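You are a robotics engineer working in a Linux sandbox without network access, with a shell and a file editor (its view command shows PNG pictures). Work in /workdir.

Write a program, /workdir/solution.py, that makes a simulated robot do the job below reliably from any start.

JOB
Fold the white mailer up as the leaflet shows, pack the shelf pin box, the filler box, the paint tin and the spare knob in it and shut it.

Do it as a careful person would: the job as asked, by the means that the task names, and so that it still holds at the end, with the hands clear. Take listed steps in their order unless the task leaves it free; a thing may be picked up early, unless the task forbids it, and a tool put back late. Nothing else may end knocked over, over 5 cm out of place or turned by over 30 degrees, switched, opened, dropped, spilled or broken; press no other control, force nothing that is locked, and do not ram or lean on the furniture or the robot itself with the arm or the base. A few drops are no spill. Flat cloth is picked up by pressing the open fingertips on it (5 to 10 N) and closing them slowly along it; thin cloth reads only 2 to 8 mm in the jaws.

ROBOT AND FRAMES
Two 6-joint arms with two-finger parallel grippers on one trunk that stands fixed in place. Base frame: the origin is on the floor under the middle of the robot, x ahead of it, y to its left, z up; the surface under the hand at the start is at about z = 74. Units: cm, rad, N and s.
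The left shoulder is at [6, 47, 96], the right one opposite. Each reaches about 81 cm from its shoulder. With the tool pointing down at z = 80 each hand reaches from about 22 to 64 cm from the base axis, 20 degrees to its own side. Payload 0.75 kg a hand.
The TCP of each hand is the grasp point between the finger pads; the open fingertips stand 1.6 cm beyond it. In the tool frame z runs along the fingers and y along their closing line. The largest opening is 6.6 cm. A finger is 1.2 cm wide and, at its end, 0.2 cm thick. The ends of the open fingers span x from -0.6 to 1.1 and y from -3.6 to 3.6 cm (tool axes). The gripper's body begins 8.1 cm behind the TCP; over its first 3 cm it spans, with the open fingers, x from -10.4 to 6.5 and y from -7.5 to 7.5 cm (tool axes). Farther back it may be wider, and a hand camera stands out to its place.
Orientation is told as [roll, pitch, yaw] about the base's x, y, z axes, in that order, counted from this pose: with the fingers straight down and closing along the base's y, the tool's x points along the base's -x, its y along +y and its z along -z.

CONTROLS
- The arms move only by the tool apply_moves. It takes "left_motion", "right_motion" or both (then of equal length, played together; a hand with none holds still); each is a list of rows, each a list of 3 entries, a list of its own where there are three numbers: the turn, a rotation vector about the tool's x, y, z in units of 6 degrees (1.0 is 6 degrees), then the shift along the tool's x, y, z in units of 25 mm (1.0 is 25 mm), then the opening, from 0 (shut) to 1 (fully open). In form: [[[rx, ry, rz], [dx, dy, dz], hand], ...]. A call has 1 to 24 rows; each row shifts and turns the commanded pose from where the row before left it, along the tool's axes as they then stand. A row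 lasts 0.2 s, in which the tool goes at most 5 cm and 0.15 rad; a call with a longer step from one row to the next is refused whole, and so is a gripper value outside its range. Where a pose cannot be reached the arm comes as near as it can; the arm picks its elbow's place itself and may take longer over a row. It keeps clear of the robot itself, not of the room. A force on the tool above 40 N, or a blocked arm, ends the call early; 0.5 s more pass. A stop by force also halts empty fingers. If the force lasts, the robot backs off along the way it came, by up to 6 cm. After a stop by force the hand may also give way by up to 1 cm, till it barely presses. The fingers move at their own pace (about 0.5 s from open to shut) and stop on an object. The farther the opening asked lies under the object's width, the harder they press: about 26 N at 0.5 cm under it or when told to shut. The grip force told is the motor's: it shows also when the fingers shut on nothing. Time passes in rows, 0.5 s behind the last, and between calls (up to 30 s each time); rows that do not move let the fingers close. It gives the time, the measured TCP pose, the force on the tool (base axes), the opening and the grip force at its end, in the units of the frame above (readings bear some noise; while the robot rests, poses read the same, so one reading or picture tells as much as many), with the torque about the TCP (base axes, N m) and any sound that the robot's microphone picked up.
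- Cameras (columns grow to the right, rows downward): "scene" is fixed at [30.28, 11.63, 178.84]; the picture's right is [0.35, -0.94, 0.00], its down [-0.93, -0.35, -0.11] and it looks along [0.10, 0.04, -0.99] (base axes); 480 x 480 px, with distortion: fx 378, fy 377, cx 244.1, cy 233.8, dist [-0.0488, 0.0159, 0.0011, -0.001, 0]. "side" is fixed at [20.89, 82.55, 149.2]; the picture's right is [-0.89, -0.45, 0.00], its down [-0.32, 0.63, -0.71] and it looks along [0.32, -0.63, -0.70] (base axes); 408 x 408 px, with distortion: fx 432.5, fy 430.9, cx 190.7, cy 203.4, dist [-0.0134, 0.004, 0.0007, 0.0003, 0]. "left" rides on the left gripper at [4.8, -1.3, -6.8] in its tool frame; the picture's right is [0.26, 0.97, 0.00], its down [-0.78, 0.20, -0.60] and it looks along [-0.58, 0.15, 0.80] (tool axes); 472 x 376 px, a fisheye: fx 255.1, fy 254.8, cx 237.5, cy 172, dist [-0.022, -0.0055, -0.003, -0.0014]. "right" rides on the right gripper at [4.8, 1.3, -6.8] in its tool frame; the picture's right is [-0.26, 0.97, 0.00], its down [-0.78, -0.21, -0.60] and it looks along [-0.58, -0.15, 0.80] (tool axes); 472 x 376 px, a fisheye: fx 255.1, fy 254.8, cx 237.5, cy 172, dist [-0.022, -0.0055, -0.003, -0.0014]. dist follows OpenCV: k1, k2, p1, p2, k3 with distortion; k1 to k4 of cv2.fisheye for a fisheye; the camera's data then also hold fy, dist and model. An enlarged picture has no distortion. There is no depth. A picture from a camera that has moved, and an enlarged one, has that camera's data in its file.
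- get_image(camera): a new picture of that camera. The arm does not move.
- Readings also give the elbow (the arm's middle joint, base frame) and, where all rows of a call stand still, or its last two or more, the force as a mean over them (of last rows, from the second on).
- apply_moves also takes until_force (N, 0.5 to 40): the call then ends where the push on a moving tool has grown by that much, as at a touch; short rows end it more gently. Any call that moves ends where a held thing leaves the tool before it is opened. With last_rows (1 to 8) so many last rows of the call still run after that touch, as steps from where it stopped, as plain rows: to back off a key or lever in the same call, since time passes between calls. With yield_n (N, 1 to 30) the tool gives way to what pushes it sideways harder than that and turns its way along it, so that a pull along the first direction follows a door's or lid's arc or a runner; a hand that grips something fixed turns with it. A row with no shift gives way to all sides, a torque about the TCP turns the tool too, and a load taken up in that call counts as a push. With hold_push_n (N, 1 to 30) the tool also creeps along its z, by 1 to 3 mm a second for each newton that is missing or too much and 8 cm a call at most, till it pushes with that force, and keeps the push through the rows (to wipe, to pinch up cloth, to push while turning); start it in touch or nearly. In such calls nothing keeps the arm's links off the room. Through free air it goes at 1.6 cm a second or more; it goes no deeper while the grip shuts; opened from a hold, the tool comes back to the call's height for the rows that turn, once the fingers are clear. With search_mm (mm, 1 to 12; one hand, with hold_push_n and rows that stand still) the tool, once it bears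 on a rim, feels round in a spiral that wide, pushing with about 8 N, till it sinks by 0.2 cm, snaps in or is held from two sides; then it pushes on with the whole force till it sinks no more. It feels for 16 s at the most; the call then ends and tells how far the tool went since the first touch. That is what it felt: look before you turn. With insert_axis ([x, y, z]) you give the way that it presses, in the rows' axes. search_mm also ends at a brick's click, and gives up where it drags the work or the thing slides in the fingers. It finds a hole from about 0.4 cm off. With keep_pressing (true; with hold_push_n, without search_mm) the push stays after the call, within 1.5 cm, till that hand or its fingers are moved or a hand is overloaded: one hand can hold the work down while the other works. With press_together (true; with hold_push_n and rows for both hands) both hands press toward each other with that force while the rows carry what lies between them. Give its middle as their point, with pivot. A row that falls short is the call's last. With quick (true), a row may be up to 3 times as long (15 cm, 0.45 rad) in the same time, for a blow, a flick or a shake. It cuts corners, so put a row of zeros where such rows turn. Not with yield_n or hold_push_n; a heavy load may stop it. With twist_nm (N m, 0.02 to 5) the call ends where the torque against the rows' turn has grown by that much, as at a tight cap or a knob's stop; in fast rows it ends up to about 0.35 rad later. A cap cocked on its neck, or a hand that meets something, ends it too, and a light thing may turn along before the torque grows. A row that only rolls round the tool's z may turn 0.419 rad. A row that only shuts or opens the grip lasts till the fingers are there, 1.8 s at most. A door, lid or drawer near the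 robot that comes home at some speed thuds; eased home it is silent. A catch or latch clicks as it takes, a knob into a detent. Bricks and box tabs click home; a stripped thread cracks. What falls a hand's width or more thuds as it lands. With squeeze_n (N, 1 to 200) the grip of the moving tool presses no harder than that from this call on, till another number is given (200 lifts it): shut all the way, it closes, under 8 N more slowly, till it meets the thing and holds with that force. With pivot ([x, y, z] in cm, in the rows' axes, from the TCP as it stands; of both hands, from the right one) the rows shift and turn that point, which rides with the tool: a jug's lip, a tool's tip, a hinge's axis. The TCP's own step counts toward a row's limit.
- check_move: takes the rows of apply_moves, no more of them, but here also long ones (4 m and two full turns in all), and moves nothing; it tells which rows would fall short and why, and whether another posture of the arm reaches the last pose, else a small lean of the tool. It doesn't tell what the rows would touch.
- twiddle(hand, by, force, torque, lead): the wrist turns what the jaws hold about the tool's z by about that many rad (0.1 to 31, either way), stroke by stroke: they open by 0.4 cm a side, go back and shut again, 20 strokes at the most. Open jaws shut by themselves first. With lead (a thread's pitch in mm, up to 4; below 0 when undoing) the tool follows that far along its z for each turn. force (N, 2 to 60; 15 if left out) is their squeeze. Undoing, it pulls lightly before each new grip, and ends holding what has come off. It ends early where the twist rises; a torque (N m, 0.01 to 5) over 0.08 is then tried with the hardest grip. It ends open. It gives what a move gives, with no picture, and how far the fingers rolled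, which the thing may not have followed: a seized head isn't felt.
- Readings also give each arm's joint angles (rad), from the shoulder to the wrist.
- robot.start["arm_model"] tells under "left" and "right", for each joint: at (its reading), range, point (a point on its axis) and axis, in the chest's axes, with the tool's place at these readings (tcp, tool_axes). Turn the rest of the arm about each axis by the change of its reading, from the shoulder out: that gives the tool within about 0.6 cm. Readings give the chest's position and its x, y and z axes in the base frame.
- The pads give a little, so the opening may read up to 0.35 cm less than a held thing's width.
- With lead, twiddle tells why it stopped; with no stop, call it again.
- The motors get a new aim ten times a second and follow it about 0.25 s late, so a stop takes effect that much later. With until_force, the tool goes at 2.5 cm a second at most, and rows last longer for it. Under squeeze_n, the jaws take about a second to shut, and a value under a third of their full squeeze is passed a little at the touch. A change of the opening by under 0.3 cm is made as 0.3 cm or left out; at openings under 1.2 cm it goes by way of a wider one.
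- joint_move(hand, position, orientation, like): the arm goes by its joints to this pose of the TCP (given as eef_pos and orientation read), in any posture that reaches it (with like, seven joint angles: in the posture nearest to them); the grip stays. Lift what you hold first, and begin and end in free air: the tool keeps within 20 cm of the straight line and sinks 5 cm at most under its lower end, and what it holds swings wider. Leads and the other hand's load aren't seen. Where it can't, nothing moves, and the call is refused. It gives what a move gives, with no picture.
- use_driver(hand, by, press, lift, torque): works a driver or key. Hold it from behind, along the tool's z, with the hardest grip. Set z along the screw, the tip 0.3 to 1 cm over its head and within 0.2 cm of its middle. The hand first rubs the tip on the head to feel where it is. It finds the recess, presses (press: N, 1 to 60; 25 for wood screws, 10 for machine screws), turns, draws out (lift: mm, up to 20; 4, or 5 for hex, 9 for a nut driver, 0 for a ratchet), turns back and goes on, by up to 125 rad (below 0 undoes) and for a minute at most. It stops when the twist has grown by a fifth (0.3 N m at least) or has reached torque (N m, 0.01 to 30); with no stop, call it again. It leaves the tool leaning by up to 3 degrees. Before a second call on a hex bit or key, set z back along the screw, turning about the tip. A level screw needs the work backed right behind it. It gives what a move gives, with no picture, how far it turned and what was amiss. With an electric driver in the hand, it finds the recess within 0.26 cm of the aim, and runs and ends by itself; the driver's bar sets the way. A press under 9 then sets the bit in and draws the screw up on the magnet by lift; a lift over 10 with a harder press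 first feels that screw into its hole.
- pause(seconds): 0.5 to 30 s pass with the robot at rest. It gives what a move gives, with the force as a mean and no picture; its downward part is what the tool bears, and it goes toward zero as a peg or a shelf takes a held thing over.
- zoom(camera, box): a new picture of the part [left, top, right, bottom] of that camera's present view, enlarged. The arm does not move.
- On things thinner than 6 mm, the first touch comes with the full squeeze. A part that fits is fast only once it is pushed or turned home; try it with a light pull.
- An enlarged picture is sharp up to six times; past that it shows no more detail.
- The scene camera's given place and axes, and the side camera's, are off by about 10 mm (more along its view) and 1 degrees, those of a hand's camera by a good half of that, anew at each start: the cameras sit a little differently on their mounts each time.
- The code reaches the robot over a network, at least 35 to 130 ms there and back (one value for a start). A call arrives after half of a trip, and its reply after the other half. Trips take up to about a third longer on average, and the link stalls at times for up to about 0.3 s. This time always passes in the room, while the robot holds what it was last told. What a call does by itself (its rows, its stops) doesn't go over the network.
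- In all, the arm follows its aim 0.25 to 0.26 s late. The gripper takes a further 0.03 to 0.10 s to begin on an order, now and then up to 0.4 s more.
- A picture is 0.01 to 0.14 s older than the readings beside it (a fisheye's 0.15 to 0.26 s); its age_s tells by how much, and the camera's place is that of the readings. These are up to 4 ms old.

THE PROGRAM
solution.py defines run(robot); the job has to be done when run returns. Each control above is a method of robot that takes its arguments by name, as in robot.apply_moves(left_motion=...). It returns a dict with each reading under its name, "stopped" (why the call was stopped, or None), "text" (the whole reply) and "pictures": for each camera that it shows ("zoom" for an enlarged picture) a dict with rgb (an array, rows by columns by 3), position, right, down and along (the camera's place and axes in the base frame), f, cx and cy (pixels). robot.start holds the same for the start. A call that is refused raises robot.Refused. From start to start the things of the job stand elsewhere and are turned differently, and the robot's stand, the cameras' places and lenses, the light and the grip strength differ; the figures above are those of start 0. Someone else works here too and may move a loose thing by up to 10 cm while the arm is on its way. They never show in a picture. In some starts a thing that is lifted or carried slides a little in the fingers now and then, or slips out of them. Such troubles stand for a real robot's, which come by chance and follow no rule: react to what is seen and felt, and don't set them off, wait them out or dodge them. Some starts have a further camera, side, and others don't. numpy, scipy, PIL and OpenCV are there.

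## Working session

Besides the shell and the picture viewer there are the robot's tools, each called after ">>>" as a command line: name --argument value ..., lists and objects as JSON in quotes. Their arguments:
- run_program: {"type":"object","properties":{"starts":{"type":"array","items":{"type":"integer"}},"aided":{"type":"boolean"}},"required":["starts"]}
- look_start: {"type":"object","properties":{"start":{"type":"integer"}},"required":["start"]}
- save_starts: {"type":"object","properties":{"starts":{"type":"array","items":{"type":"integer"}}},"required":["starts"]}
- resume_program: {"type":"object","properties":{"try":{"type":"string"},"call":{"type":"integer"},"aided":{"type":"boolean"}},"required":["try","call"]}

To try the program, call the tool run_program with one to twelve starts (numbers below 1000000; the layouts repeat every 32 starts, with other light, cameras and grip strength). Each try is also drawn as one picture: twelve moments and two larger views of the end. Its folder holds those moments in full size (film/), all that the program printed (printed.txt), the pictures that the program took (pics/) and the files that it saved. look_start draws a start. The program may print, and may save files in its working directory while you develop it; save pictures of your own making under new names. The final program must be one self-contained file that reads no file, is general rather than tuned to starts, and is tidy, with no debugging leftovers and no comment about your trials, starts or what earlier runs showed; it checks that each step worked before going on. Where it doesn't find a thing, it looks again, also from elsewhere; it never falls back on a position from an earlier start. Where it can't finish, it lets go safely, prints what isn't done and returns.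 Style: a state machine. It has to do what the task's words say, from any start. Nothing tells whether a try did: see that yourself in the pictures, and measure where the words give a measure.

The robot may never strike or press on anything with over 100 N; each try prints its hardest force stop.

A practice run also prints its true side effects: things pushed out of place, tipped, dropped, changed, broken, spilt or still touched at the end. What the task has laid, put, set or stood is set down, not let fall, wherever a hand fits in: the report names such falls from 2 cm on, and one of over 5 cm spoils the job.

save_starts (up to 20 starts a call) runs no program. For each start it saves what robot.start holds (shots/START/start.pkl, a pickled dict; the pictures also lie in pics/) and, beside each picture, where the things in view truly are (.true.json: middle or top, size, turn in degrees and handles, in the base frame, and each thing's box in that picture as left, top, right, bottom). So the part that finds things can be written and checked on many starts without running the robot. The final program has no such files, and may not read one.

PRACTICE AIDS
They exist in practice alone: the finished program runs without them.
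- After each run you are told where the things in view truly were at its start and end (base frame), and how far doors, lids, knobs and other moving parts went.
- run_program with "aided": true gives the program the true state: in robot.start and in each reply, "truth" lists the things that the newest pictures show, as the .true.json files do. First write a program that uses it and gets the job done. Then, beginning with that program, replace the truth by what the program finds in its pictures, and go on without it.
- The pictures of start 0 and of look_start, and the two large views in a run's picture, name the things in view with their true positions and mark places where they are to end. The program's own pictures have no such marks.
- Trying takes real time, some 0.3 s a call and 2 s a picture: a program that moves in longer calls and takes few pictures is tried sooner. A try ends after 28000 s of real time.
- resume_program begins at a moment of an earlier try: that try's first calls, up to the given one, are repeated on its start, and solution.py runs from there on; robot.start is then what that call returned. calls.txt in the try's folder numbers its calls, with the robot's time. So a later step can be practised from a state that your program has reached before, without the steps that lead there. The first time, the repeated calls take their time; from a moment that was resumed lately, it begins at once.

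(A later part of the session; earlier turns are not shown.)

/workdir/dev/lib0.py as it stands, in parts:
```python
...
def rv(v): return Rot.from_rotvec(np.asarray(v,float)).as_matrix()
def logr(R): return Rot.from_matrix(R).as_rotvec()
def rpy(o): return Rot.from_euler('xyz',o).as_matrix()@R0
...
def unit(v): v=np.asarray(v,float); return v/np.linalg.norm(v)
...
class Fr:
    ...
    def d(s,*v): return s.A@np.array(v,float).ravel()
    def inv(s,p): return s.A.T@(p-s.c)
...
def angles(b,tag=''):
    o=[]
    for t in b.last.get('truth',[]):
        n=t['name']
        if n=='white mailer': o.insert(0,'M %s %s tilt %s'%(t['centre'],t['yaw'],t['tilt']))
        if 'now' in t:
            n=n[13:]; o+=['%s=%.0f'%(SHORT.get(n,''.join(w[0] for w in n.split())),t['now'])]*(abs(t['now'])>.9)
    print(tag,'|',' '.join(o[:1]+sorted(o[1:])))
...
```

View /workdir/tmp/a.png

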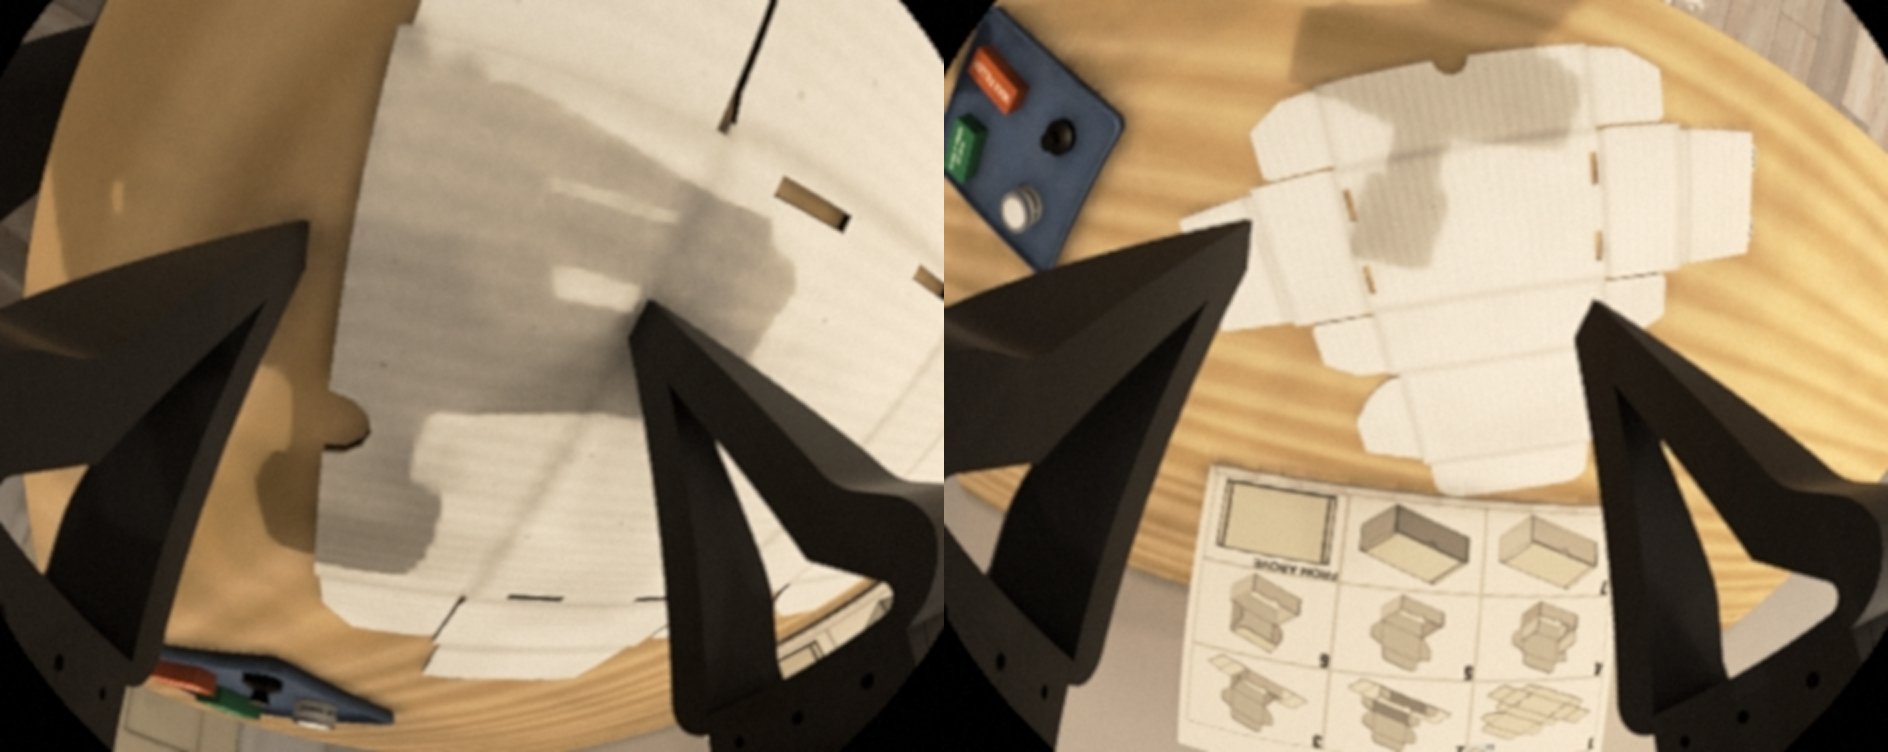

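```bash
mkdir -p /workdir/dev && cd /workdir && cat > dev/vis0.py <<'EOF'
# ---- blank model
HALF=0.15
def _panels():
    P={}
    def add(name,parent,at,out,cuts,poly=None):
        out=np.array([*out,0.]); poly=np.array(poly if poly is not None else [p for c in cuts for p in c],float)
        P[name]=dict(parent=parent,at=np.array([*at,HALF]),out=out,axis=np.cross(out,[0,0,1.]),cuts=[np.array(c,float) for c in cuts],poly=cv2.convexHull(poly.astype(np.float32))[:,0].astype(float))
    def flip(c,sx,sy): return [(sx*x,sy*y) for x,y in (c if sx*sy>0 else c[::-1])]
    slot=[(7.97,1.72),(7.97,3.98),(8.43,3.98),(8.43,1.72),(7.97,1.72)]
    add('base',None,(0,0),(1,0),[flip(slot,a,b) for a in(1,-1) for b in(1,-1)],[(8.83,5.4),(-8.83,5.4),(-8.83,-5.4),(8.83,-5.4)])
    notch=[(-1.08*np.cos(t),-11.2+1.08*np.sin(t)) for t in np.linspace(0,np.pi,7)]
    add('front','base',(0,-5.4),(0,-1),[[(-8.5,-11.2)]+notch+[(8.5,-11.2)]],[(8.5,-5.4),(-8.5,-5.4),(-8.5,-11.2),(8.5,-11.2)])
    add('back','base',(0,5.4),(0,1),[],[(8.5,5.4),(-8.5,5.4),(-8.5,11.2),(8.5,11.2)])
    add('lid','back',(0,11.2),(0,1),[],[(7.75,11.2),(-7.75,11.2),(-7.75,21.7),(7.75,21.7)])
    t=[(7.31,21.85),(7.27,25.03),(6.96,25.97),(6.12,26.76),(5.04,27.05)]
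    add('tuck','lid',(0,21.7),(0,1),[t+flip(t,-1,1)])
    ear=[(8.6,5.77),(13.16,5.77),(13.53,6.14),(13.54,9.44),(11.05,10.86),(8.6,11.04)]
    wing=[(7.82,11.57),(8.70,11.77),(9.75,12.38),(10.75,13.31),(11.77,14.61),(12.66,16.0),(12.68,19.42),(7.82,21.13)]
    inner=[(15.31,-5.12),(20.99,-4.83),(20.99,-3.69),(21.28,-3.6),(21.28,-2.07),(20.99,-1.98),(20.99,1.98),(21.28,2.07),(21.28,3.6),(20.99,3.69),(20.99,4.83),(15.31,5.12)]
    for s,n in((1,'R'),(-1,'L')):
        add('earF'+n,'front',(s*8.49,-8),(s,0),[flip(ear,s,-1)])
        add('earB'+n,'back',(s*8.49,8),(s,0),[flip(ear,s,1)])
        add('wing'+n,'lid',(s*7.75,16),(s,0),[flip(wing,s,1)])
        add('outer'+n,'base',(s*8.83,0),(s,0),[flip([(8.83,-5.55),(14.7,-5.55)],s,1),flip([(14.7,5.55),(8.83,5.55)],s,1)])
        add('top'+n,'outer'+n,(s*14.64,0),(s,0),[],flip([(14.64,-5.15),(15.31,-5.15),(15.31,5.15),(14.64,5.15)],s,1))
        add('inner'+n,'top'+n,(s*15.31,0),(s,0),[flip(inner,s,1)])
    return P
PAN=_panels(); NAMES=list(PAN)
def place(ang):
    """each panel's turn and shift from the flat blank into the mailer's frame; angles in degrees"""
    T={'base':(np.eye(3),np.zeros(3))}
    for n in NAMES[1:]:
        p=PAN[n]; A,t=T[p['parent']]; H=rv(p['axis']*ang.get(n,0.)*D); T[n]=(A@H,t+A@(p['at']-H@p['at']))
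    return T
def _samples(step=.35):
    X,N,I=[],[],[]
    for i,n in enumerate(NAMES):
        for c in PAN[n]['cuts']:
            for a,b in zip(c[:-1],c[1:]):
                L=np.linalg.norm(b-a); d=(b-a)/L
                if L<.4: continue
                k=max(1,int(L/step))
                for f in (np.arange(k)+.5)/k: X.append([*(a+f*(b-a)),HALF]); N.append([d[1],-d[0],0]); I.append(i)
    return np.array(X),np.array(N),np.array(I)
SX,SN,SI=_samples()
def stack(T): return np.array([T[n][0] for n in NAMES]),np.array([T[n][1] for n in NAMES])
def hits(T,eye,X):
    """where along the rays from the eye (0) through X (1) each panel is met; inf where it is not"""
    out=np.full((len(NAMES),len(X)),np.inf)
    for j,n in enumerate(NAMES):
        A,t=T[n]; e=A.T@(eye-t); d=(X-eye)@A; poly=PAN[n]['poly']; ed=np.roll(poly,-1,0)-poly
        for z in (0,2*HALF):
            s=(z-e[2])/(d[:,2]+1e-12); q=e[:2]+s[:,None]*d[:,:2]
            ins=((ed[:,0]*(q[:,None,1]-poly[:,1])-ed[:,1]*(q[:,None,0]-poly[:,0]))>=0).all(1)&(s>0)
            out[j]=np.where(ins,np.minimum(out[j],s),out[j])
    return out
def lens(P,X):
    """pixels of points given in the camera's axes"""
    x,y,z=X[...,0],X[...,1],X[...,2]; m=P.get('model'); k=P.get('dist')
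    if m=='fisheye':
        r=np.hypot(x,y)+1e-9; t=np.minimum(np.arctan2(r,z),1.45); t2=t*t; sc=t*(1+t2*(k[0]+t2*(k[1]+t2*(k[2]+t2*k[3]))))/r; u,v=x*sc,y*sc
    else:
        z=np.maximum(z,1e-3); u,v=x/z,y/z
        if m=='radial':
            r2=np.minimum(u*u+v*v,2); g=1+r2*(k[0]+r2*(k[1]+r2*k[4])); u,v=u*g+2*k[2]*u*v+k[3]*(r2+2*u*u),v*g+k[2]*(r2+2*v*v)+2*k[3]*u*v
    return np.stack([P['cx']+P['f']*u,P['cy']+P.get('fy',P['f'])*v],-1)
def camaxes(P):
    u,_,vt=np.linalg.svd(np.c_[P['right'],P['down'],P['along']]); return u@vt
def grab(im,uv):
    sh=uv.shape[:-1]; q=uv.reshape(-1,2).astype(np.float32); n=len(q); q=np.vstack([q,np.zeros((-n%256+256*(n==0),2),np.float32)]).reshape(-1,256,2)
    o=cv2.remap(im,q,None,cv2.INTER_LINEAR,borderMode=cv2.BORDER_REPLICATE); return o.reshape(-1,*im.shape[2:])[:n].reshape(*sh,*im.shape[2:])
def steps(im,ok,uv,nrm,reach,floor=12.):
    """the best fall in brightness along each normal: its offset in pixels and its strength"""
    s=np.arange(-reach-1.5,reach+1.6,.5); q=uv[:,None]+s[None,:,None]*nrm[:,None]; v=grab(im,q)
    fall=v[:,:-4]-v[:,4:]; g=fall/(v[:,:-4]+floor); s=s[2:-2]
    g=g*(grab(ok,q[:,2:-2])>.99); peak=(fall[:,1:-1]>=fall[:,:-2])&(fall[:,1:-1]>fall[:,2:])
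    sc=np.where(peak,np.minimum(g[:,1:-1],.35)*np.exp(-.5*(s[1:-1]/reach)**2),0); i=sc.argmax(1)+1; r=np.arange(len(uv))
    a,b,c=fall[r,i-1],fall[r,i],fall[r,i+1]
    return s[i]+.25*np.clip((a-c)/(a-2*b+c-1e-6),-1,1),np.where(sc.max(1)>0,g[r,i],0)
def solve(resid,x,sig,x0,w,scale,its=3):
    """robust least squares with a prior; gives the values and their covariance"""
    for _ in range(its):
        r=resid(x); J=np.stack([(resid(x+e)-r)/1e-3 for e in np.diag(sig*1e-3)],1)
        k=w/(1+(r/scale)**2)**2/scale**2; H=(J.T*k)@J+np.eye(len(x))
        x=x-sig*np.linalg.solve(H,(J.T*k)@r+(x-x0)/sig)
    return x,np.linalg.inv(H)*np.outer(sig,sig)
def clear_of_robot(rgb,fisheye):
    dark=(rgb.max(2)<.3*np.percentile(rgb.max(2),90)).astype(np.uint8); el=lambda n:cv2.getStructuringElement(cv2.MORPH_ELLIPSE,(n,n))
    ok=1-cv2.dilate(cv2.morphologyEx(dark,cv2.MORPH_OPEN,el(11)),el(9)); ok[:3]=ok[-3:]=0; ok[:,:3]=ok[:,-3:]=0
    return ok.astype(np.float32)
def loadpic(f):
    import json
    P=json.load(open(f+'.json')); P={k:np.array(v) if isinstance(v,list) else v for k,v in P.items()}; P['rgb']=cv2.imread(f+'.png')[...,::-1].copy(); return P
MOUNT={}
for h,s in(('left',1),('right',-1)):
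    MOUNT[h]=(np.array([4.8,-1.3*s,-6.8]),camaxes(dict(right=[.26*s,.97,0],down=[-.78,.205*s,-.6],along=[-.58,.15*s,.8])))
EOF
python - <<'EOF'
exec(open('/workdir/dev/lib0.py').read()); exec(open('/workdir/dev/vis0.py').read())
import pickle
for h in('left','right'):
    o=[];Rs=[]
    for n in range(32):
        s=pickle.load(open(f'/workdir/shots/{n}/start.pkl','rb')); P=s['pictures'][h]; R=rpy(s[h+'_orientation'])
        o.append(np.r_[R.T@(np.array(P['position'])-s[h+'_eef_pos']),logr(MOUNT[h][1].T@R.T@camaxes(P))/D,P['f'],P['cx'],P['cy'],P['rgb'].shape[:2],s[h+'_opening']])
    o=np.array(o); print(o[:8]); print(o.mean(0),o.std(0))
EOF
```

```text
[[  4.65  -1.38  -6.75   0.06   0.07  -0.01 255.1  237.5  172.   376.   472.     6.59]
 [  4.64  -1.4   -6.76   0.1    0.02   0.02 255.1  237.5  172.   376.   472.     6.61]
 [  4.65  -1.38  -6.72   0.07  -0.02   0.04 255.1  237.5  172.   376.   472.     6.59]
 [  4.66  -1.37  -6.76   0.12  -0.03   0.06 255.1  237.5  172.   376.   472.     6.6 ]
 [  4.62  -1.38  -6.77   0.09   0.05   0.   255.1  237.5  172.   376.   472.     6.6 ]
 [  4.61  -1.42  -6.75   0.17   0.03  -0.03 255.1  237.5  172.   376.   472.     6.59]
 [  4.6   -1.39  -6.71   0.15   0.04  -0.12 255.1  237.5  172.   376.   472.     6.61]
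 [  4.62  -1.38  -6.76   0.17   0.01   0.1  255.1  237.5  172.   376.   472.     6.6 ]]
[  4.63  -1.39  -6.75   0.11   0.05   0.02 255.1  237.5  172.   376.   472.     6.6 ] [0.02 0.02 0.01 0.07 0.06 0.06 0.   0.   0.   0.   0.   0.01]
[[  4.88   1.26  -6.79   0.05  -0.09  -0.17 255.1  237.5  172.   376.   472.     6.59]
 [  4.87   1.3   -6.76   0.07  -0.11  -0.02 255.1  237.5  172.   376.   472.     6.61]
 [  4.87   1.29  -6.8   -0.03  -0.19   0.05 255.1  237.5  172.   376.   472.     6.59]
 [  4.9    1.27  -6.77   0.18  -0.11  -0.07 255.1  237.5  172.   376.   472.     6.6 ]
 [  4.91   1.27  -6.77   0.03   0.01   0.01 255.1  237.5  172.   376.   472.     6.6 ]
 [  4.86   1.28  -6.8    0.1   -0.15  -0.11 255.1  237.5  172.   376.   472.     6.59]
 [  4.87   1.29  -6.75   0.09  -0.03  -0.14 255.1  237.5  172.   376.   472.     6.61]
 [  4.89   1.28  -6.74   0.13  -0.03  -0.05 255.1  237.5  172.   376.   472.     6.6 ]]
[  4.88   1.28  -6.76   0.1   -0.05  -0.04 255.1  237.5  172.   376.   472.     6.6 ] [0.01 0.01 0.02 0.07 0.06 0.07 0.   0.   0.   0.   0.   0.01]
```

```bash
cd /workdir && cat > dev/fcal.py <<'EOF'
exec(open('/workdir/dev/lib0.py').read()); exec(open('/workdir/dev/vis0.py').read())
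import pickle
from scipy.optimize import least_squares
def segs(G,half):
    w,a,b,ti,to,th,x0=G; S=[]
    for s in(1,-1):
        S+=[((x0-w*.75,s*half,1.6),(x0+w*.75,s*half,1.6),(0,0,1)),
            ((x0-w-a*.15,s*(half+ti*.15),1.45),(x0-w-a*3.5,s*(half+ti*3.5),-1.9),(-1,0,0)),
            ((x0+w+b*.3,s*(half+th+to*.3),1.3),(x0+w+b*2.5,s*(half+th+to*2.5),-.9),(0,s,.3))]
    X=[];T=[];N=[]
    for a_,b_,n in S:
        a_,b_=np.array(a_),np.array(b_)
        for f in np.linspace(0,1,10): X.append(a_+f*(b_-a_)); T.append(unit(b_-a_)); N.append(n)
    return np.array(X),np.array(T),np.array(N,float)
G=np.array([.6,.28,.28,.087,.33,.2,0])
def pr(P,h,x,X): return lens(P,(X-MOUNT[h][0]-x[:3])@(MOUNT[h][1]@rv(x[3:6])))
P=loadpic('runs/015_start29/pics/000_left')
cor=np.array([[.6,-3.3,1.6],[-.6,-3.3,1.6],[.6,3.3,1.6],[-.6,3.3,1.6]]); px=np.array([[153.5,111],[152.5,134],[325.5,149.5],[314.5,170]])
r=least_squares(lambda x:(pr(P,'left',np.r_[x,0,0,0],cor)-px).ravel(),np.zeros(3)); print(r.x,r.fun)
x=np.r_[r.x,0,0,0]; X,T,N=segs(G,3.3); im=cv2.resize(P['rgb'][...,::-1],None,fx=3,fy=3,interpolation=cv2.INTER_CUBIC)
for u in pr(P,'left',x,X): cv2.circle(im,tuple(int(v) for v in u*3+1),2,(0,0,255),-1)
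cv2.imwrite('tmp/a.png',im)
EOF
python dev/fcal.py
```

```text
[-0.29  0.01  0.21] [ 1.39 -3.11 -0.56  2.38  0.04 -1.1  -1.14  2.12]
```

View /workdir/tmp/a.png

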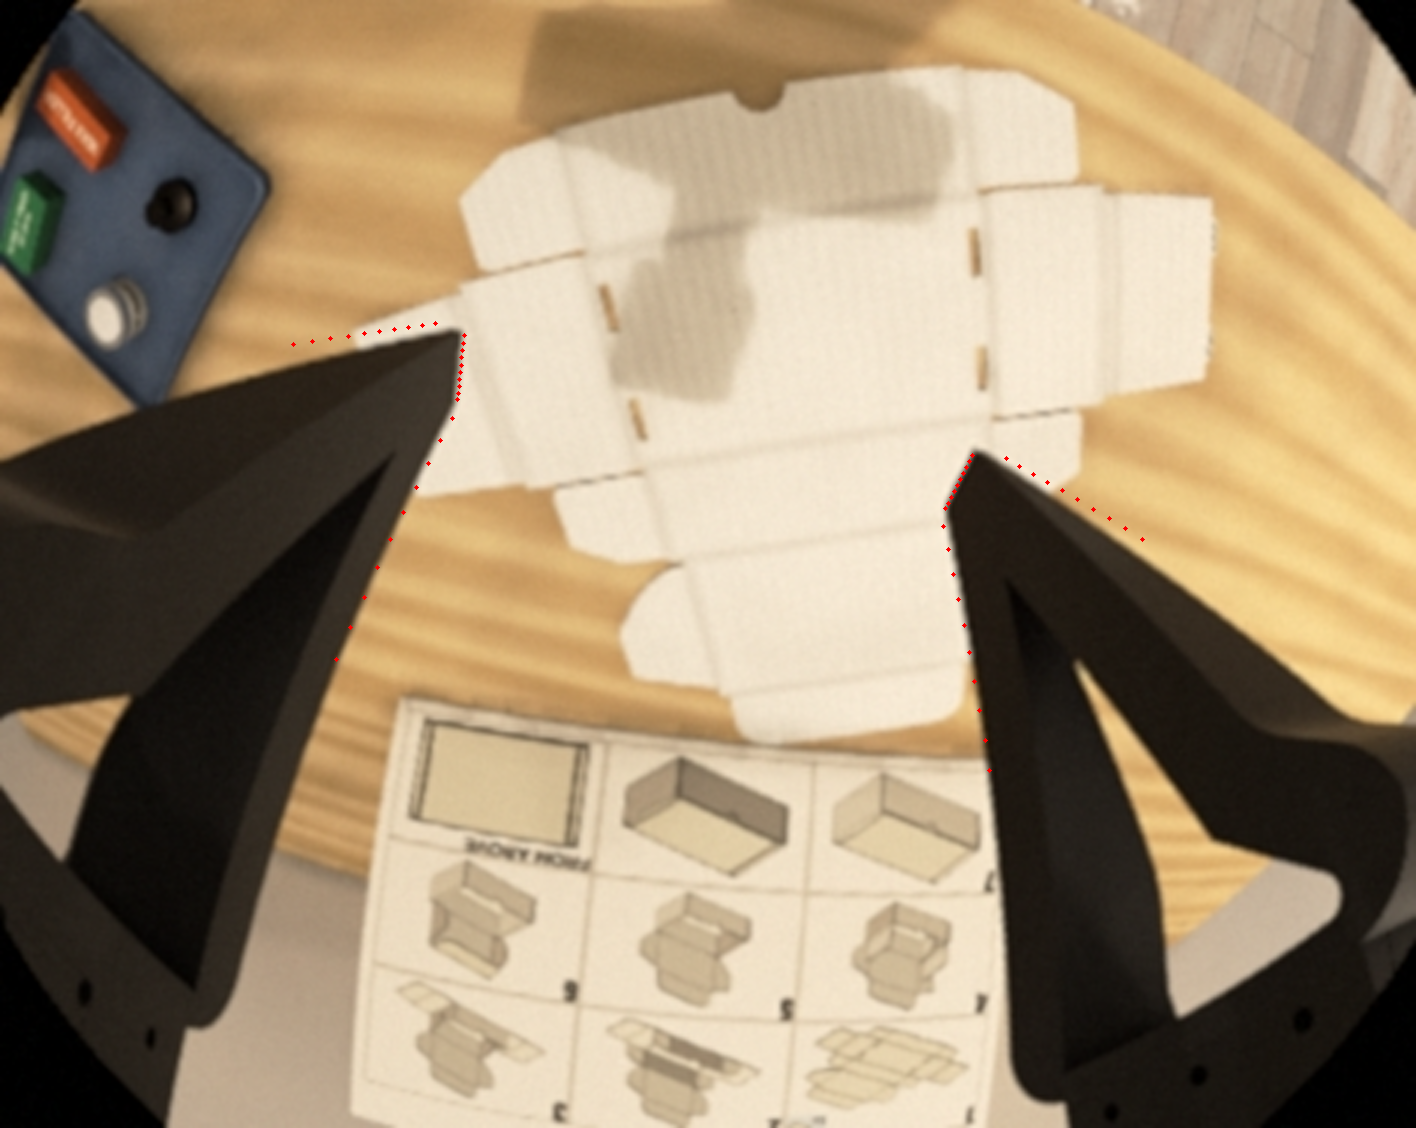

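```bash
cd /workdir && cat > dev/fcal.py <<'EOF'
exec(open('/workdir/dev/lib0.py').read()); exec(open('/workdir/dev/vis0.py').read())
import pickle
from scipy.optimize import least_squares
def segs(G,half):
    w,a,b,ti,to,th,x0=G; X=[];T=[];N=[]
    for s in(1,-1):
        for a_,b_,n in [((x0-w*.7,s*half,1.6),(x0+w*.7,s*half,1.6),(0,-s,0)),
            ((x0-w-a*.2,s*(half+ti*.2),1.4),(x0-w-a*6,s*(half+ti*6),-4.4),(-1,-s,0)),
            ((x0+w+b*.4,s*(half+th+to*.4),1.2),(x0+w+b*3.6,s*(half+th+to*3.6),-2.),(1,0,.3))]:
            a_,b_=np.array(a_),np.array(b_)
            for f in np.linspace(0,1,12): X.append(a_+f*(b_-a_)); T.append(unit(b_-a_)); N.append(n)
    return np.array(X),np.array(T),np.array(N,float)
G=np.array([.5,.28,.2,.087,.33,.2,0])
def pr(P,h,x,X): return lens(P,(X-MOUNT[h][0]-x[:3])@(MOUNT[h][1]@rv(x[3:6])))
def meas(P,h,x,G,half,reach):
    X,T,N=segs(G,half); uv=pr(P,h,x,X); t=pr(P,h,x,X+.01*T)-uv; n=np.c_[t[:,1],-t[:,0]]; n/=np.linalg.norm(n,axis=1)[:,None]
    n*=-np.sign(((pr(P,h,x,X+.01*N)-uv)*n).sum(1))[:,None]
    o,g=steps(P['im'],P['ok'],uv,n,reach); return uv+o[:,None]*n,n,(g>.2)*1.
data=[]
sig=np.r_[[.5]*3,[.6*D]*3]
for k in range(32):
    s=pickle.load(open(f'/workdir/shots/{k}/start.pkl','rb'))
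    for h in('left','right'):
        P=s['pictures'][h]; P['im']=P['rgb'].max(2).astype(np.float32); P['ok']=np.ones_like(P['im']); half=s[h+'_opening']/2
        X,T,N=segs(G,half); x=np.zeros(6); _,n,_=meas(P,h,x,G,half,2)
        gr=np.stack(np.meshgrid(*[np.arange(-1.2,1.21,.15)]*3),-1).reshape(-1,3)
        uv=lens(P,(X[None]-MOUNT[h][0]-gr[:,None])@MOUNT[h][1]); li=np.log(cv2.GaussianBlur(P['im'],(0,0),1.5)+15)
        sc=np.minimum(grab(li,uv-4*n)-grab(li,uv+4*n),.8).sum(1); x[:3]=gr[sc.argmax()]
        data.append([P,h,x,half,k])
for it in range(6):
    ms=[]
    for d in data:
        P,h,x,half,k=d; X=segs(G,half)[0]
        for reach in((8,5,3) if it<2 else (3,)):
            q,n,w=meas(P,h,x,G,half,reach); x,C=solve(lambda x:((pr(P,h,x,X)-q)*n).sum(1),x,sig,0,w,reach/(2 if it<2 else 5))
        d[2]=x; ms.append((q,n,w))
    def res(z):
        G=z[:7]; X=segs(G,3.3)[0]; o=[(G[6:])/.001]
        for i,(d,(q,n,w)) in enumerate(zip(data,ms)):
            x=z[7+6*i:13+6*i]; o+=[w*((pr(d[0],d[1],x,X)-q)*n).sum(1)/.4,x/sig]
        return np.concatenate(o)
    from scipy.sparse import lil_matrix
    z=np.r_[G,np.concatenate([d[2] for d in data])]; S=lil_matrix((1+78*64,len(z))); S[:,:7]=1
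    for i in range(64): S[1+78*i:1+78*(i+1),7+6*i:13+6*i]=1
    r=least_squares(res,z,jac_sparsity=S,loss='soft_l1',x_scale='jac',max_nfev=15); G=r.x[:7]
    for i,d in enumerate(data): d[2]=r.x[7+6*i:13+6*i]
    print(np.round(G,3).tolist(),np.median(abs(r.fun[r.fun!=0]))*.4)
xs=np.array([np.r_[d[2][:3],d[2][3:]/D,m[2].sum()] for d,m in zip(data,ms)]); print(xs[:16]); print(xs[::2].mean(0),xs[1::2].mean(0),xs.std(0))
F=r.fun[1:].reshape(64,78)[:,:72]*.4; print(np.median(F[::2],0).reshape(6,12)); print(np.median(F[1::2],0).reshape(6,12))
EOF
time python dev/fcal.py
```

```text
[0.488, 0.347, 0.21, 0.095, 0.398, 0.205, -0.004] 0.09884367552497919
[0.487, 0.353, 0.209, 0.097, 0.418, 0.217, 0.001] 0.09823891400550237
[0.487, 0.352, 0.21, 0.097, 0.417, 0.216, 0.0] 0.09261968488884233
[0.487, 0.351, 0.21, 0.096, 0.415, 0.218, 0.0] 0.09063833360886733
[0.487, 0.351, 0.21, 0.096, 0.416, 0.217, 0.0] 0.0912871621403134
[0.487, 0.351, 0.21, 0.096, 0.416, 0.216, 0.0] 0.09086896668106412
[[-1.21  0.16  0.31 -0.14 -0.2  -0.01 72.  ]
 [ 0.35  0.24  0.21  0.02 -0.17 -0.08 72.  ]
 [ 0.19 -0.21  0.47  0.29  0.26  0.35 72.  ]
 [ 0.32  0.28 -1.03 -0.22  0.15  0.5  72.  ]
 [-0.24 -0.48 -1.1  -0.15 -0.15  0.33 72.  ]
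 [-0.01 -0.26 -0.37  0.47  0.2  -0.52 72.  ]
 [-0.95  0.31  0.05 -0.17  0.15  0.42 72.  ]
 [-1.27  0.04  1.13 -0.63  0.3  -0.42 72.  ]
 [-0.86 -0.05  0.1  -0.18  0.58 -0.33 72.  ]
 [-0.49 -0.22  0.04  0.08  0.19  0.54 72.  ]
 [-0.74  0.02 -0.18 -0.16  0.49 -0.37 72.  ]
 [-0.23  0.56  0.06 -0.16  0.02  0.62 72.  ]
 [-0.82  0.25  0.51 -0.21  0.24  0.41 72.  ]
 [-0.    0.24 -0.56 -0.05  0.2  -0.25 71.  ]
 [-1.32  0.14  0.36  0.05  0.28  0.22 72.  ]
 [ 0.02  0.23 -0.63  0.55 -0.5   0.31 72.  ]]
[-0.37  0.15 -0.   -0.07  0.22 -0.08 72.  ] [-0.33 -0.03  0.05 -0.09  0.02  0.05 71.78] [0.52 0.32 0.6  0.36 0.34 0.36 0.36]
[[-0.03  0.    0.01  0.02  0.01 -0.02  0.01  0.03  0.03 -0.03  0.03 -0.01]
 [-0.04 -0.04 -0.08  0.06 -0.04 -0.01  0.05  0.01 -0.    0.03  0.02  0.  ]
 [-0.07 -0.04 -0.01  0.   -0.05 -0.01  0.04  0.   -0.02  0.01 -0.01  0.01]
 [ 0.1   0.08  0.07  0.02 -0.01 -0.05 -0.08 -0.01 -0.1  -0.02 -0.06 -0.09]
 [ 0.    0.01  0.01  0.03  0.01  0.02  0.02  0.02 -0.    0.02  0.04 -0.04]
 [ 0.03 -0.02 -0.01  0.05 -0.01  0.05  0.    0.03 -0.01 -0.02  0.02  0.  ]]
[[ 0.07  0.04  0.06  0.02 -0.    0.01 -0.05 -0.07 -0.06 -0.02 -0.01 -0.04]
 [ 0.09 -0.01  0.04  0.02  0.   -0.01  0.05 -0.01 -0.01 -0.02 -0.05 -0.03]
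 [ 0.06  0.05  0.01  0.04  0.05  0.02 -0.01  0.   -0.01  0.   -0.07 -0.  ]
 [ 0.03  0.01  0.   -0.   -0.01 -0.01  0.03  0.08  0.02  0.    0.01  0.07]
 [-0.02 -0.05 -0.02 -0.05 -0.02 -0.03 -0.04  0.04  0.04 -0.03 -0.03  0.01]
 [-0.04 -0.04 -0.03 -0.01 -0.06 -0.04 -0.02  0.02  0.01 -0.05 -0.   -0.01]]
real	0m5.807s
user	0m5.859s
sys	0m0.237s
```

```bash
cd /workdir && cat >> dev/vis0.py <<'EOF'
TIPX=.3
def finger_lines(half):
    X,T,N=[],[],[]
    for s in(1,-1):
        for a,b,n in (((-.34,s*half,1.6),(.34,s*half,1.6),(0,-s,0)),((-.557,s*(half+.019),1.4),(-2.593,s*(half+.576),-4.4),(-1,-s,0)),((.571,s*(half+.382),1.2),(1.243,s*(half+1.714),-2.),(1,0,.3))):
            X+=list(np.linspace(a,b,12)+[TIPX,0,0]); T+=[unit(np.subtract(b,a))]*12; N+=[n]*12
    return np.array(X),np.array(T),np.array(N,float)
def across(uv,along,outward):
    t=along-uv; n=np.c_[t[:,1],-t[:,0]]; n/=np.linalg.norm(n,axis=1)[:,None]+1e-12
    return n*np.where(((outward-uv)*n).sum(1)<0,-1,1)[:,None]
def find_mount(P,h,opening):
    """the camera's place and axes in the tool frame, from the open fingers' outline"""
    p0,A0=MOUNT[h]; X,T,N=finger_lines(opening/2); im=P['rgb'].max(2).astype(np.float32)
    see=lambda x,X:lens(P,(X-p0-x[:3])@(A0@rv(x[3:])))
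    x=np.zeros(6); n=-across(see(x,X),see(x,X+.01*T),see(x,X+.01*N))
    gr=np.stack(np.meshgrid(*[np.arange(-1.8,1.81,.2)]*3),-1).reshape(-1,3); uv=lens(P,(X[None]-p0-gr[:,None])@A0); li=np.log(cv2.GaussianBlur(im,(0,0),1.5)+15)
    x[:3]=gr[np.minimum(grab(li,uv-4*n)-grab(li,uv+4*n),.8).sum(1).argmax()]
    for reach in(8,5,3,3):
        uv=see(x,X); n=-across(uv,see(x,X+.01*T),see(x,X+.01*N)); o,g=steps(im,np.ones_like(im),uv,n,reach); q=uv+o[:,None]*n
        res=lambda x:((see(x,X)-q)*n).sum(1)
        x,_=solve(res,x,np.r_[[.6]*3,[.6*D]*3],0,(g>.2)*1.,max(.6,reach/2-1))
    return p0+x[:3],A0@rv(x[3:]),float(np.mean((abs(res(x))<1)&(g>.2)))
def rims(ang,eye):
    """the points on the cut edges, on the face that the eye sees, and whether they are in sight"""
    T=place(ang); A,t=stack(T); A,t=A[SI],t[SI]; mid=np.einsum('nij,nj->ni',A,SX)+t; up=A[:,:,2]
    ray=eye-mid; ray/=np.linalg.norm(ray,axis=1)[:,None]; c=(ray*up).sum(1); X0=SX+np.outer(np.sign(c)*HALF,[0,0,1])
    H=hits(T,eye,mid+up*(np.sign(c)*HALF)[:,None]); H[SI,np.arange(len(SI))]=np.inf
    return X0,(H.min(0)>.995)&(abs(c)>.12)
def fit_blank(P,eye,C,pivot,ang,sig,free={},coarse=True,dbg=None):
    """eye, C: the camera's place and axes in the mailer's frame as believed. Gives the turn (about pivot) and shift that correct them, and the free hinges' angles."""
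    im=P['rgb'][...,2].astype(np.float32); im=cv2.GaussianBlur(im,(0,0),.6); ok=clear_of_robot(P['rgb'],True); keys=list(free)
    def cam(x): Q=rv(x[3:6]); return pivot+x[:3]+Q@(eye-pivot),Q@C
    def angs(x): return {**ang,**dict(zip(keys,x[6:]))}
    def see(x,X,I):
        A,t=stack(place(angs(x))); e,Cx=cam(x); return lens(P,(np.einsum('nij,nj->ni',A[I],X)+t[I]-e)@Cx)
    def sight(x):
        X,vis=rims(angs(x),cam(x)[0]); uv=see(x,X,SI); vis&=grab(ok,uv)>.99; X,N,I,uv=X[vis],SN[vis],SI[vis],uv[vis]
        al=see(x,X+.01*np.cross([0,0,1],N),I); return X,I,uv,across(uv,al,see(x,X+.01*N,I)),np.clip(np.linalg.norm(al-uv,axis=1)*35/4,0,1)
    x0=np.r_[np.zeros(6),[ang.get(k,0.) for k in keys]]; sig=np.r_[sig,[free[k] for k in keys]]; x=x0.copy(); starts=[x0]
    if coarse:
        X,I,uv,n,w=sight(x); li=np.log(cv2.GaussianBlur(im,(0,0),2.5)+15); Jm=np.stack([(see(x+e,X,I)-uv)/.1 for e in np.diag(sig*.1)],-1)
        rng=np.random.default_rng(0); Z=rng.normal(size=(2500,len(x)))*1.2
        for k in range(3):
            U=uv+np.einsum('nij,kj->kni',Jm,Z); sc=((np.clip(grab(li,U-4*n)-grab(li,U+4*n),0,.6)*grab(ok,U))@w)-.5*(Z**2).sum(1)*.3
            top=Z[np.argsort(-sc)[:25]]; Z=np.vstack([top,np.repeat(top,40,0)+rng.normal(size=(1000,len(x)))*.4/(k+1)])
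        starts=[x0+top[i]*sig for i in(0,8,20)]+[x0]
    best=None
    for x in starts:
        for reach in(12,8,5,3,2):
            X,I,uv,n,w=sight(x)
            if len(X)<10: break
            o,g=steps(im,ok,uv,n,reach); q=uv+o[:,None]*n; wt=w*np.clip((g-.06)/.12,0,1)
            res=lambda x:((see(x,X,I)-q)*n).sum(1)
            x,cov=solve(res,x,sig,x0,wt*.25,max(.7,reach/2.5),2)
        else:
            good=wt*np.exp(-res(x)**2); sc=good.sum()-.3*w.sum()-.5*(((x-x0)/sig)**2).sum()
            if best is None or sc>best['score']: best=dict(score=sc,share=good.sum()/w.sum(),n=good.sum(),shift=x[:3],turn=x[3:6],ang=angs(x),sd=np.sqrt(np.diag(cov)),cam=cam(x),uv=see(x,X,I),good=good)
    return best
def draw(P,f,sc=2):
    im=cv2.resize(P['rgb'][...,::-1],None,fx=sc,fy=sc,interpolation=cv2.INTER_CUBIC)
    for u,g in zip(f['uv'],f['good']): cv2.circle(im,tuple(int(v) for v in u*sc+(sc-1)/2+.5),1,(0,200,0) if g>.2 else (0,0,255),-1)
    return im
EOF
cat > dev/t1.py <<'EOF'
exec(open('/workdir/dev/lib0.py').read()); exec(open('/workdir/dev/vis0.py').read())
import glob
h='left'; P=loadpic('runs/015_start29/pics/000_left'); mp,mA,q=find_mount(P,h,6.6); print(mp,q)
Ms=[(46.6,25.4,-65)]*1+[(47.1,25.6,-65)]+[(46.9,25.5,-64)]*3+[(47.2,25.6,-65)]*4+[(47.6,25.8,-65)]*4+[(47,25.4,-64)]+[(46.8,25.3,-64)]*2
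ims=[]
for f,m,op in zip(sorted(glob.glob('runs/015_start29/pics/*left.json')),[Ms[0]]+Ms,[6.6]+[6.6,3.4,2.65,1.95]*4):
    P=loadpic(f[:-5]); M=Fr(m[:2],m[2]*D); R=camaxes(P)@MOUNT[h][1].T; p=P['position']-R@[4.63,-1.39,-6.75]
    R=M.A.T@R; p=M.inv(p); t0=time.time()
    r=fit_blank(P,p+R@mp,R@mA,p+R@[0,0,1.6],{},np.r_[[.6]*3,[3*D]*3])
    Rt=r['cam'][1]@mA.T; pt=r['cam'][0]-Rt@mp
    print(f[-13:-10],'sh',M.A@r['shift'],'turn tool',R.T@r['turn']/D,'share %.2f n %.0f'%(r['share'],r['n']),'sd',r['sd'][:3],'tips',pt+Rt@[TIPX,-op/2,1.6],pt+Rt@[TIPX,op/2,1.6],'%.1fs'%(time.time()-t0))
    ims.append(draw(P,r,1))
cv2.imwrite('tmp/a.png',np.vstack([np.hstack(ims[i:i+4]) for i in(0,4)]))
EOF
python dev/t1.py
```

```text
[ 4.81 -1.29 -6.54] 1.0
000 sh [-0.17 -0.37  0.3 ] turn tool [3.47 1.86 0.51] share 0.83 n 227 sd [0.17 0.1  0.09] tips [ 4.73 -9.21 24.3 ] [-1.22 -6.37 24.  ] 0.3s
015 sh [-0.05 -0.14  0.11] turn tool [ 2.36 -1.19 -2.08] share 0.89 n 154 sd [0.02 0.01 0.03] tips [ -4.39 -12.04   0.14] [-4.54 -5.45  0.3 ] 0.2s
020 sh [-0.03  0.21  0.1 ] turn tool [ 2.24 -1.13 -1.19] share 0.89 n 116 sd [0.02 0.01 0.03] tips [ -4.05 -11.15   0.23] [-4.06 -7.75  0.36] 0.2s
022 sh [ 0.14 -0.37  0.31] turn tool [ 2.28 -2.67 -1.28] share 0.79 n 112 sd [0.02 0.01 0.04] tips [ -4.01 -11.28   1.48] [-3.96 -8.7   0.87] 0.2s
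025 sh [ 0.34 -0.53  0.4 ] turn tool [ 1.66 -4.01 -0.44] share 0.88 n 106 sd [0.02 0.03 0.04] tips [ -3.85 -10.63   3.2 ] [-3.79 -8.9   2.3 ] 0.2s
040 sh [-0.1   0.08  0.05] turn tool [ 2.29 -0.71 -2.05] share 0.90 n 153 sd [0.02 0.01 0.03] tips [ -3.79 -12.05   0.08] [-3.98 -5.48  0.74] 0.2s
045 sh [-0.06  0.22  0.03] turn tool [ 2.29 -0.74 -1.19] share 0.90 n 116 sd [0.02 0.01 0.04] tips [ -3.64 -11.3    0.08] [-3.79 -7.93  0.44] 0.2s
047 sh [ 0.13 -0.06  0.18] turn tool [ 1.89 -1.88 -0.47] share 0.87 n 125 sd [0.03 0.01 0.04] tips [ -3.65 -11.26   1.58] [-3.71 -8.64  1.17] 0.2s
049 sh [ 0.25 -0.37  0.42] turn tool [ 2.14 -3.22  0.39] share 0.91 n 118 sd [0.03 0.02 0.04] tips [ -3.39 -10.65   3.32] [-3.41 -8.86  2.53] 0.2s
064 sh [-0.13  0.33  0.01] turn tool [ 2.16 -0.46 -1.23] share 0.86 n 158 sd [0.02 0.01 0.03] tips [ -4.35 -12.06   0.09] [-4.49 -5.56  1.22] 0.2s
068 sh [-0.12  0.32 -0.03] turn tool [ 2.08 -0.47 -1.39] share 0.89 n 127 sd [0.03 0.02 0.04] tips [ -4.06 -11.49   0.13] [-4.15 -8.14  0.71] 0.2s
071 sh [ 0.04 -0.03  0.19] turn tool [ 2.3  -1.89 -0.76] share 0.88 n 127 sd [0.03 0.01 0.04] tips [ -3.72 -11.31   1.98] [-3.75 -8.68  1.72] 0.2s
073 sh [ 0.19 -0.33  0.35] turn tool [ 1.9  -3.    0.09] share 0.89 n 126 sd [0.03 0.02 0.05] tips [ -3.45 -10.6    3.64] [-3.43 -8.77  2.97] 0.2s
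085 sh [-0.04  0.02  0.13] turn tool [ 2.33 -1.68 -0.97] share 0.91 n 149 sd [0.02 0.01 0.03] tips [ -3.94 -12.04   0.61] [-4.05 -5.45  0.31] 0.2s
089 sh [-0.    0.    0.15] turn tool [ 2.3  -1.61 -1.09] share 0.91 n 104 sd [0.02 0.01 0.03] tips [-3.91 -9.91  0.49] [-3.9  -6.51  0.36] 0.2s
092 sh [ 0.23 -0.16  0.33] turn tool [ 1.94 -2.66 -0.1 ] share 0.84 n 95 sd [0.02 0.02 0.04] tips [-3.77 -9.82  1.56] [-3.72 -7.28  0.8 ] 0.2s
094 sh [ 0.4  -0.41  0.55] turn tool [ 1.91 -3.66  0.89] share 0.89 n 98 sd [0.02 0.03 0.04] tips [-3.51 -9.21  3.  ] [-3.43 -7.56  1.96] 0.2s
```

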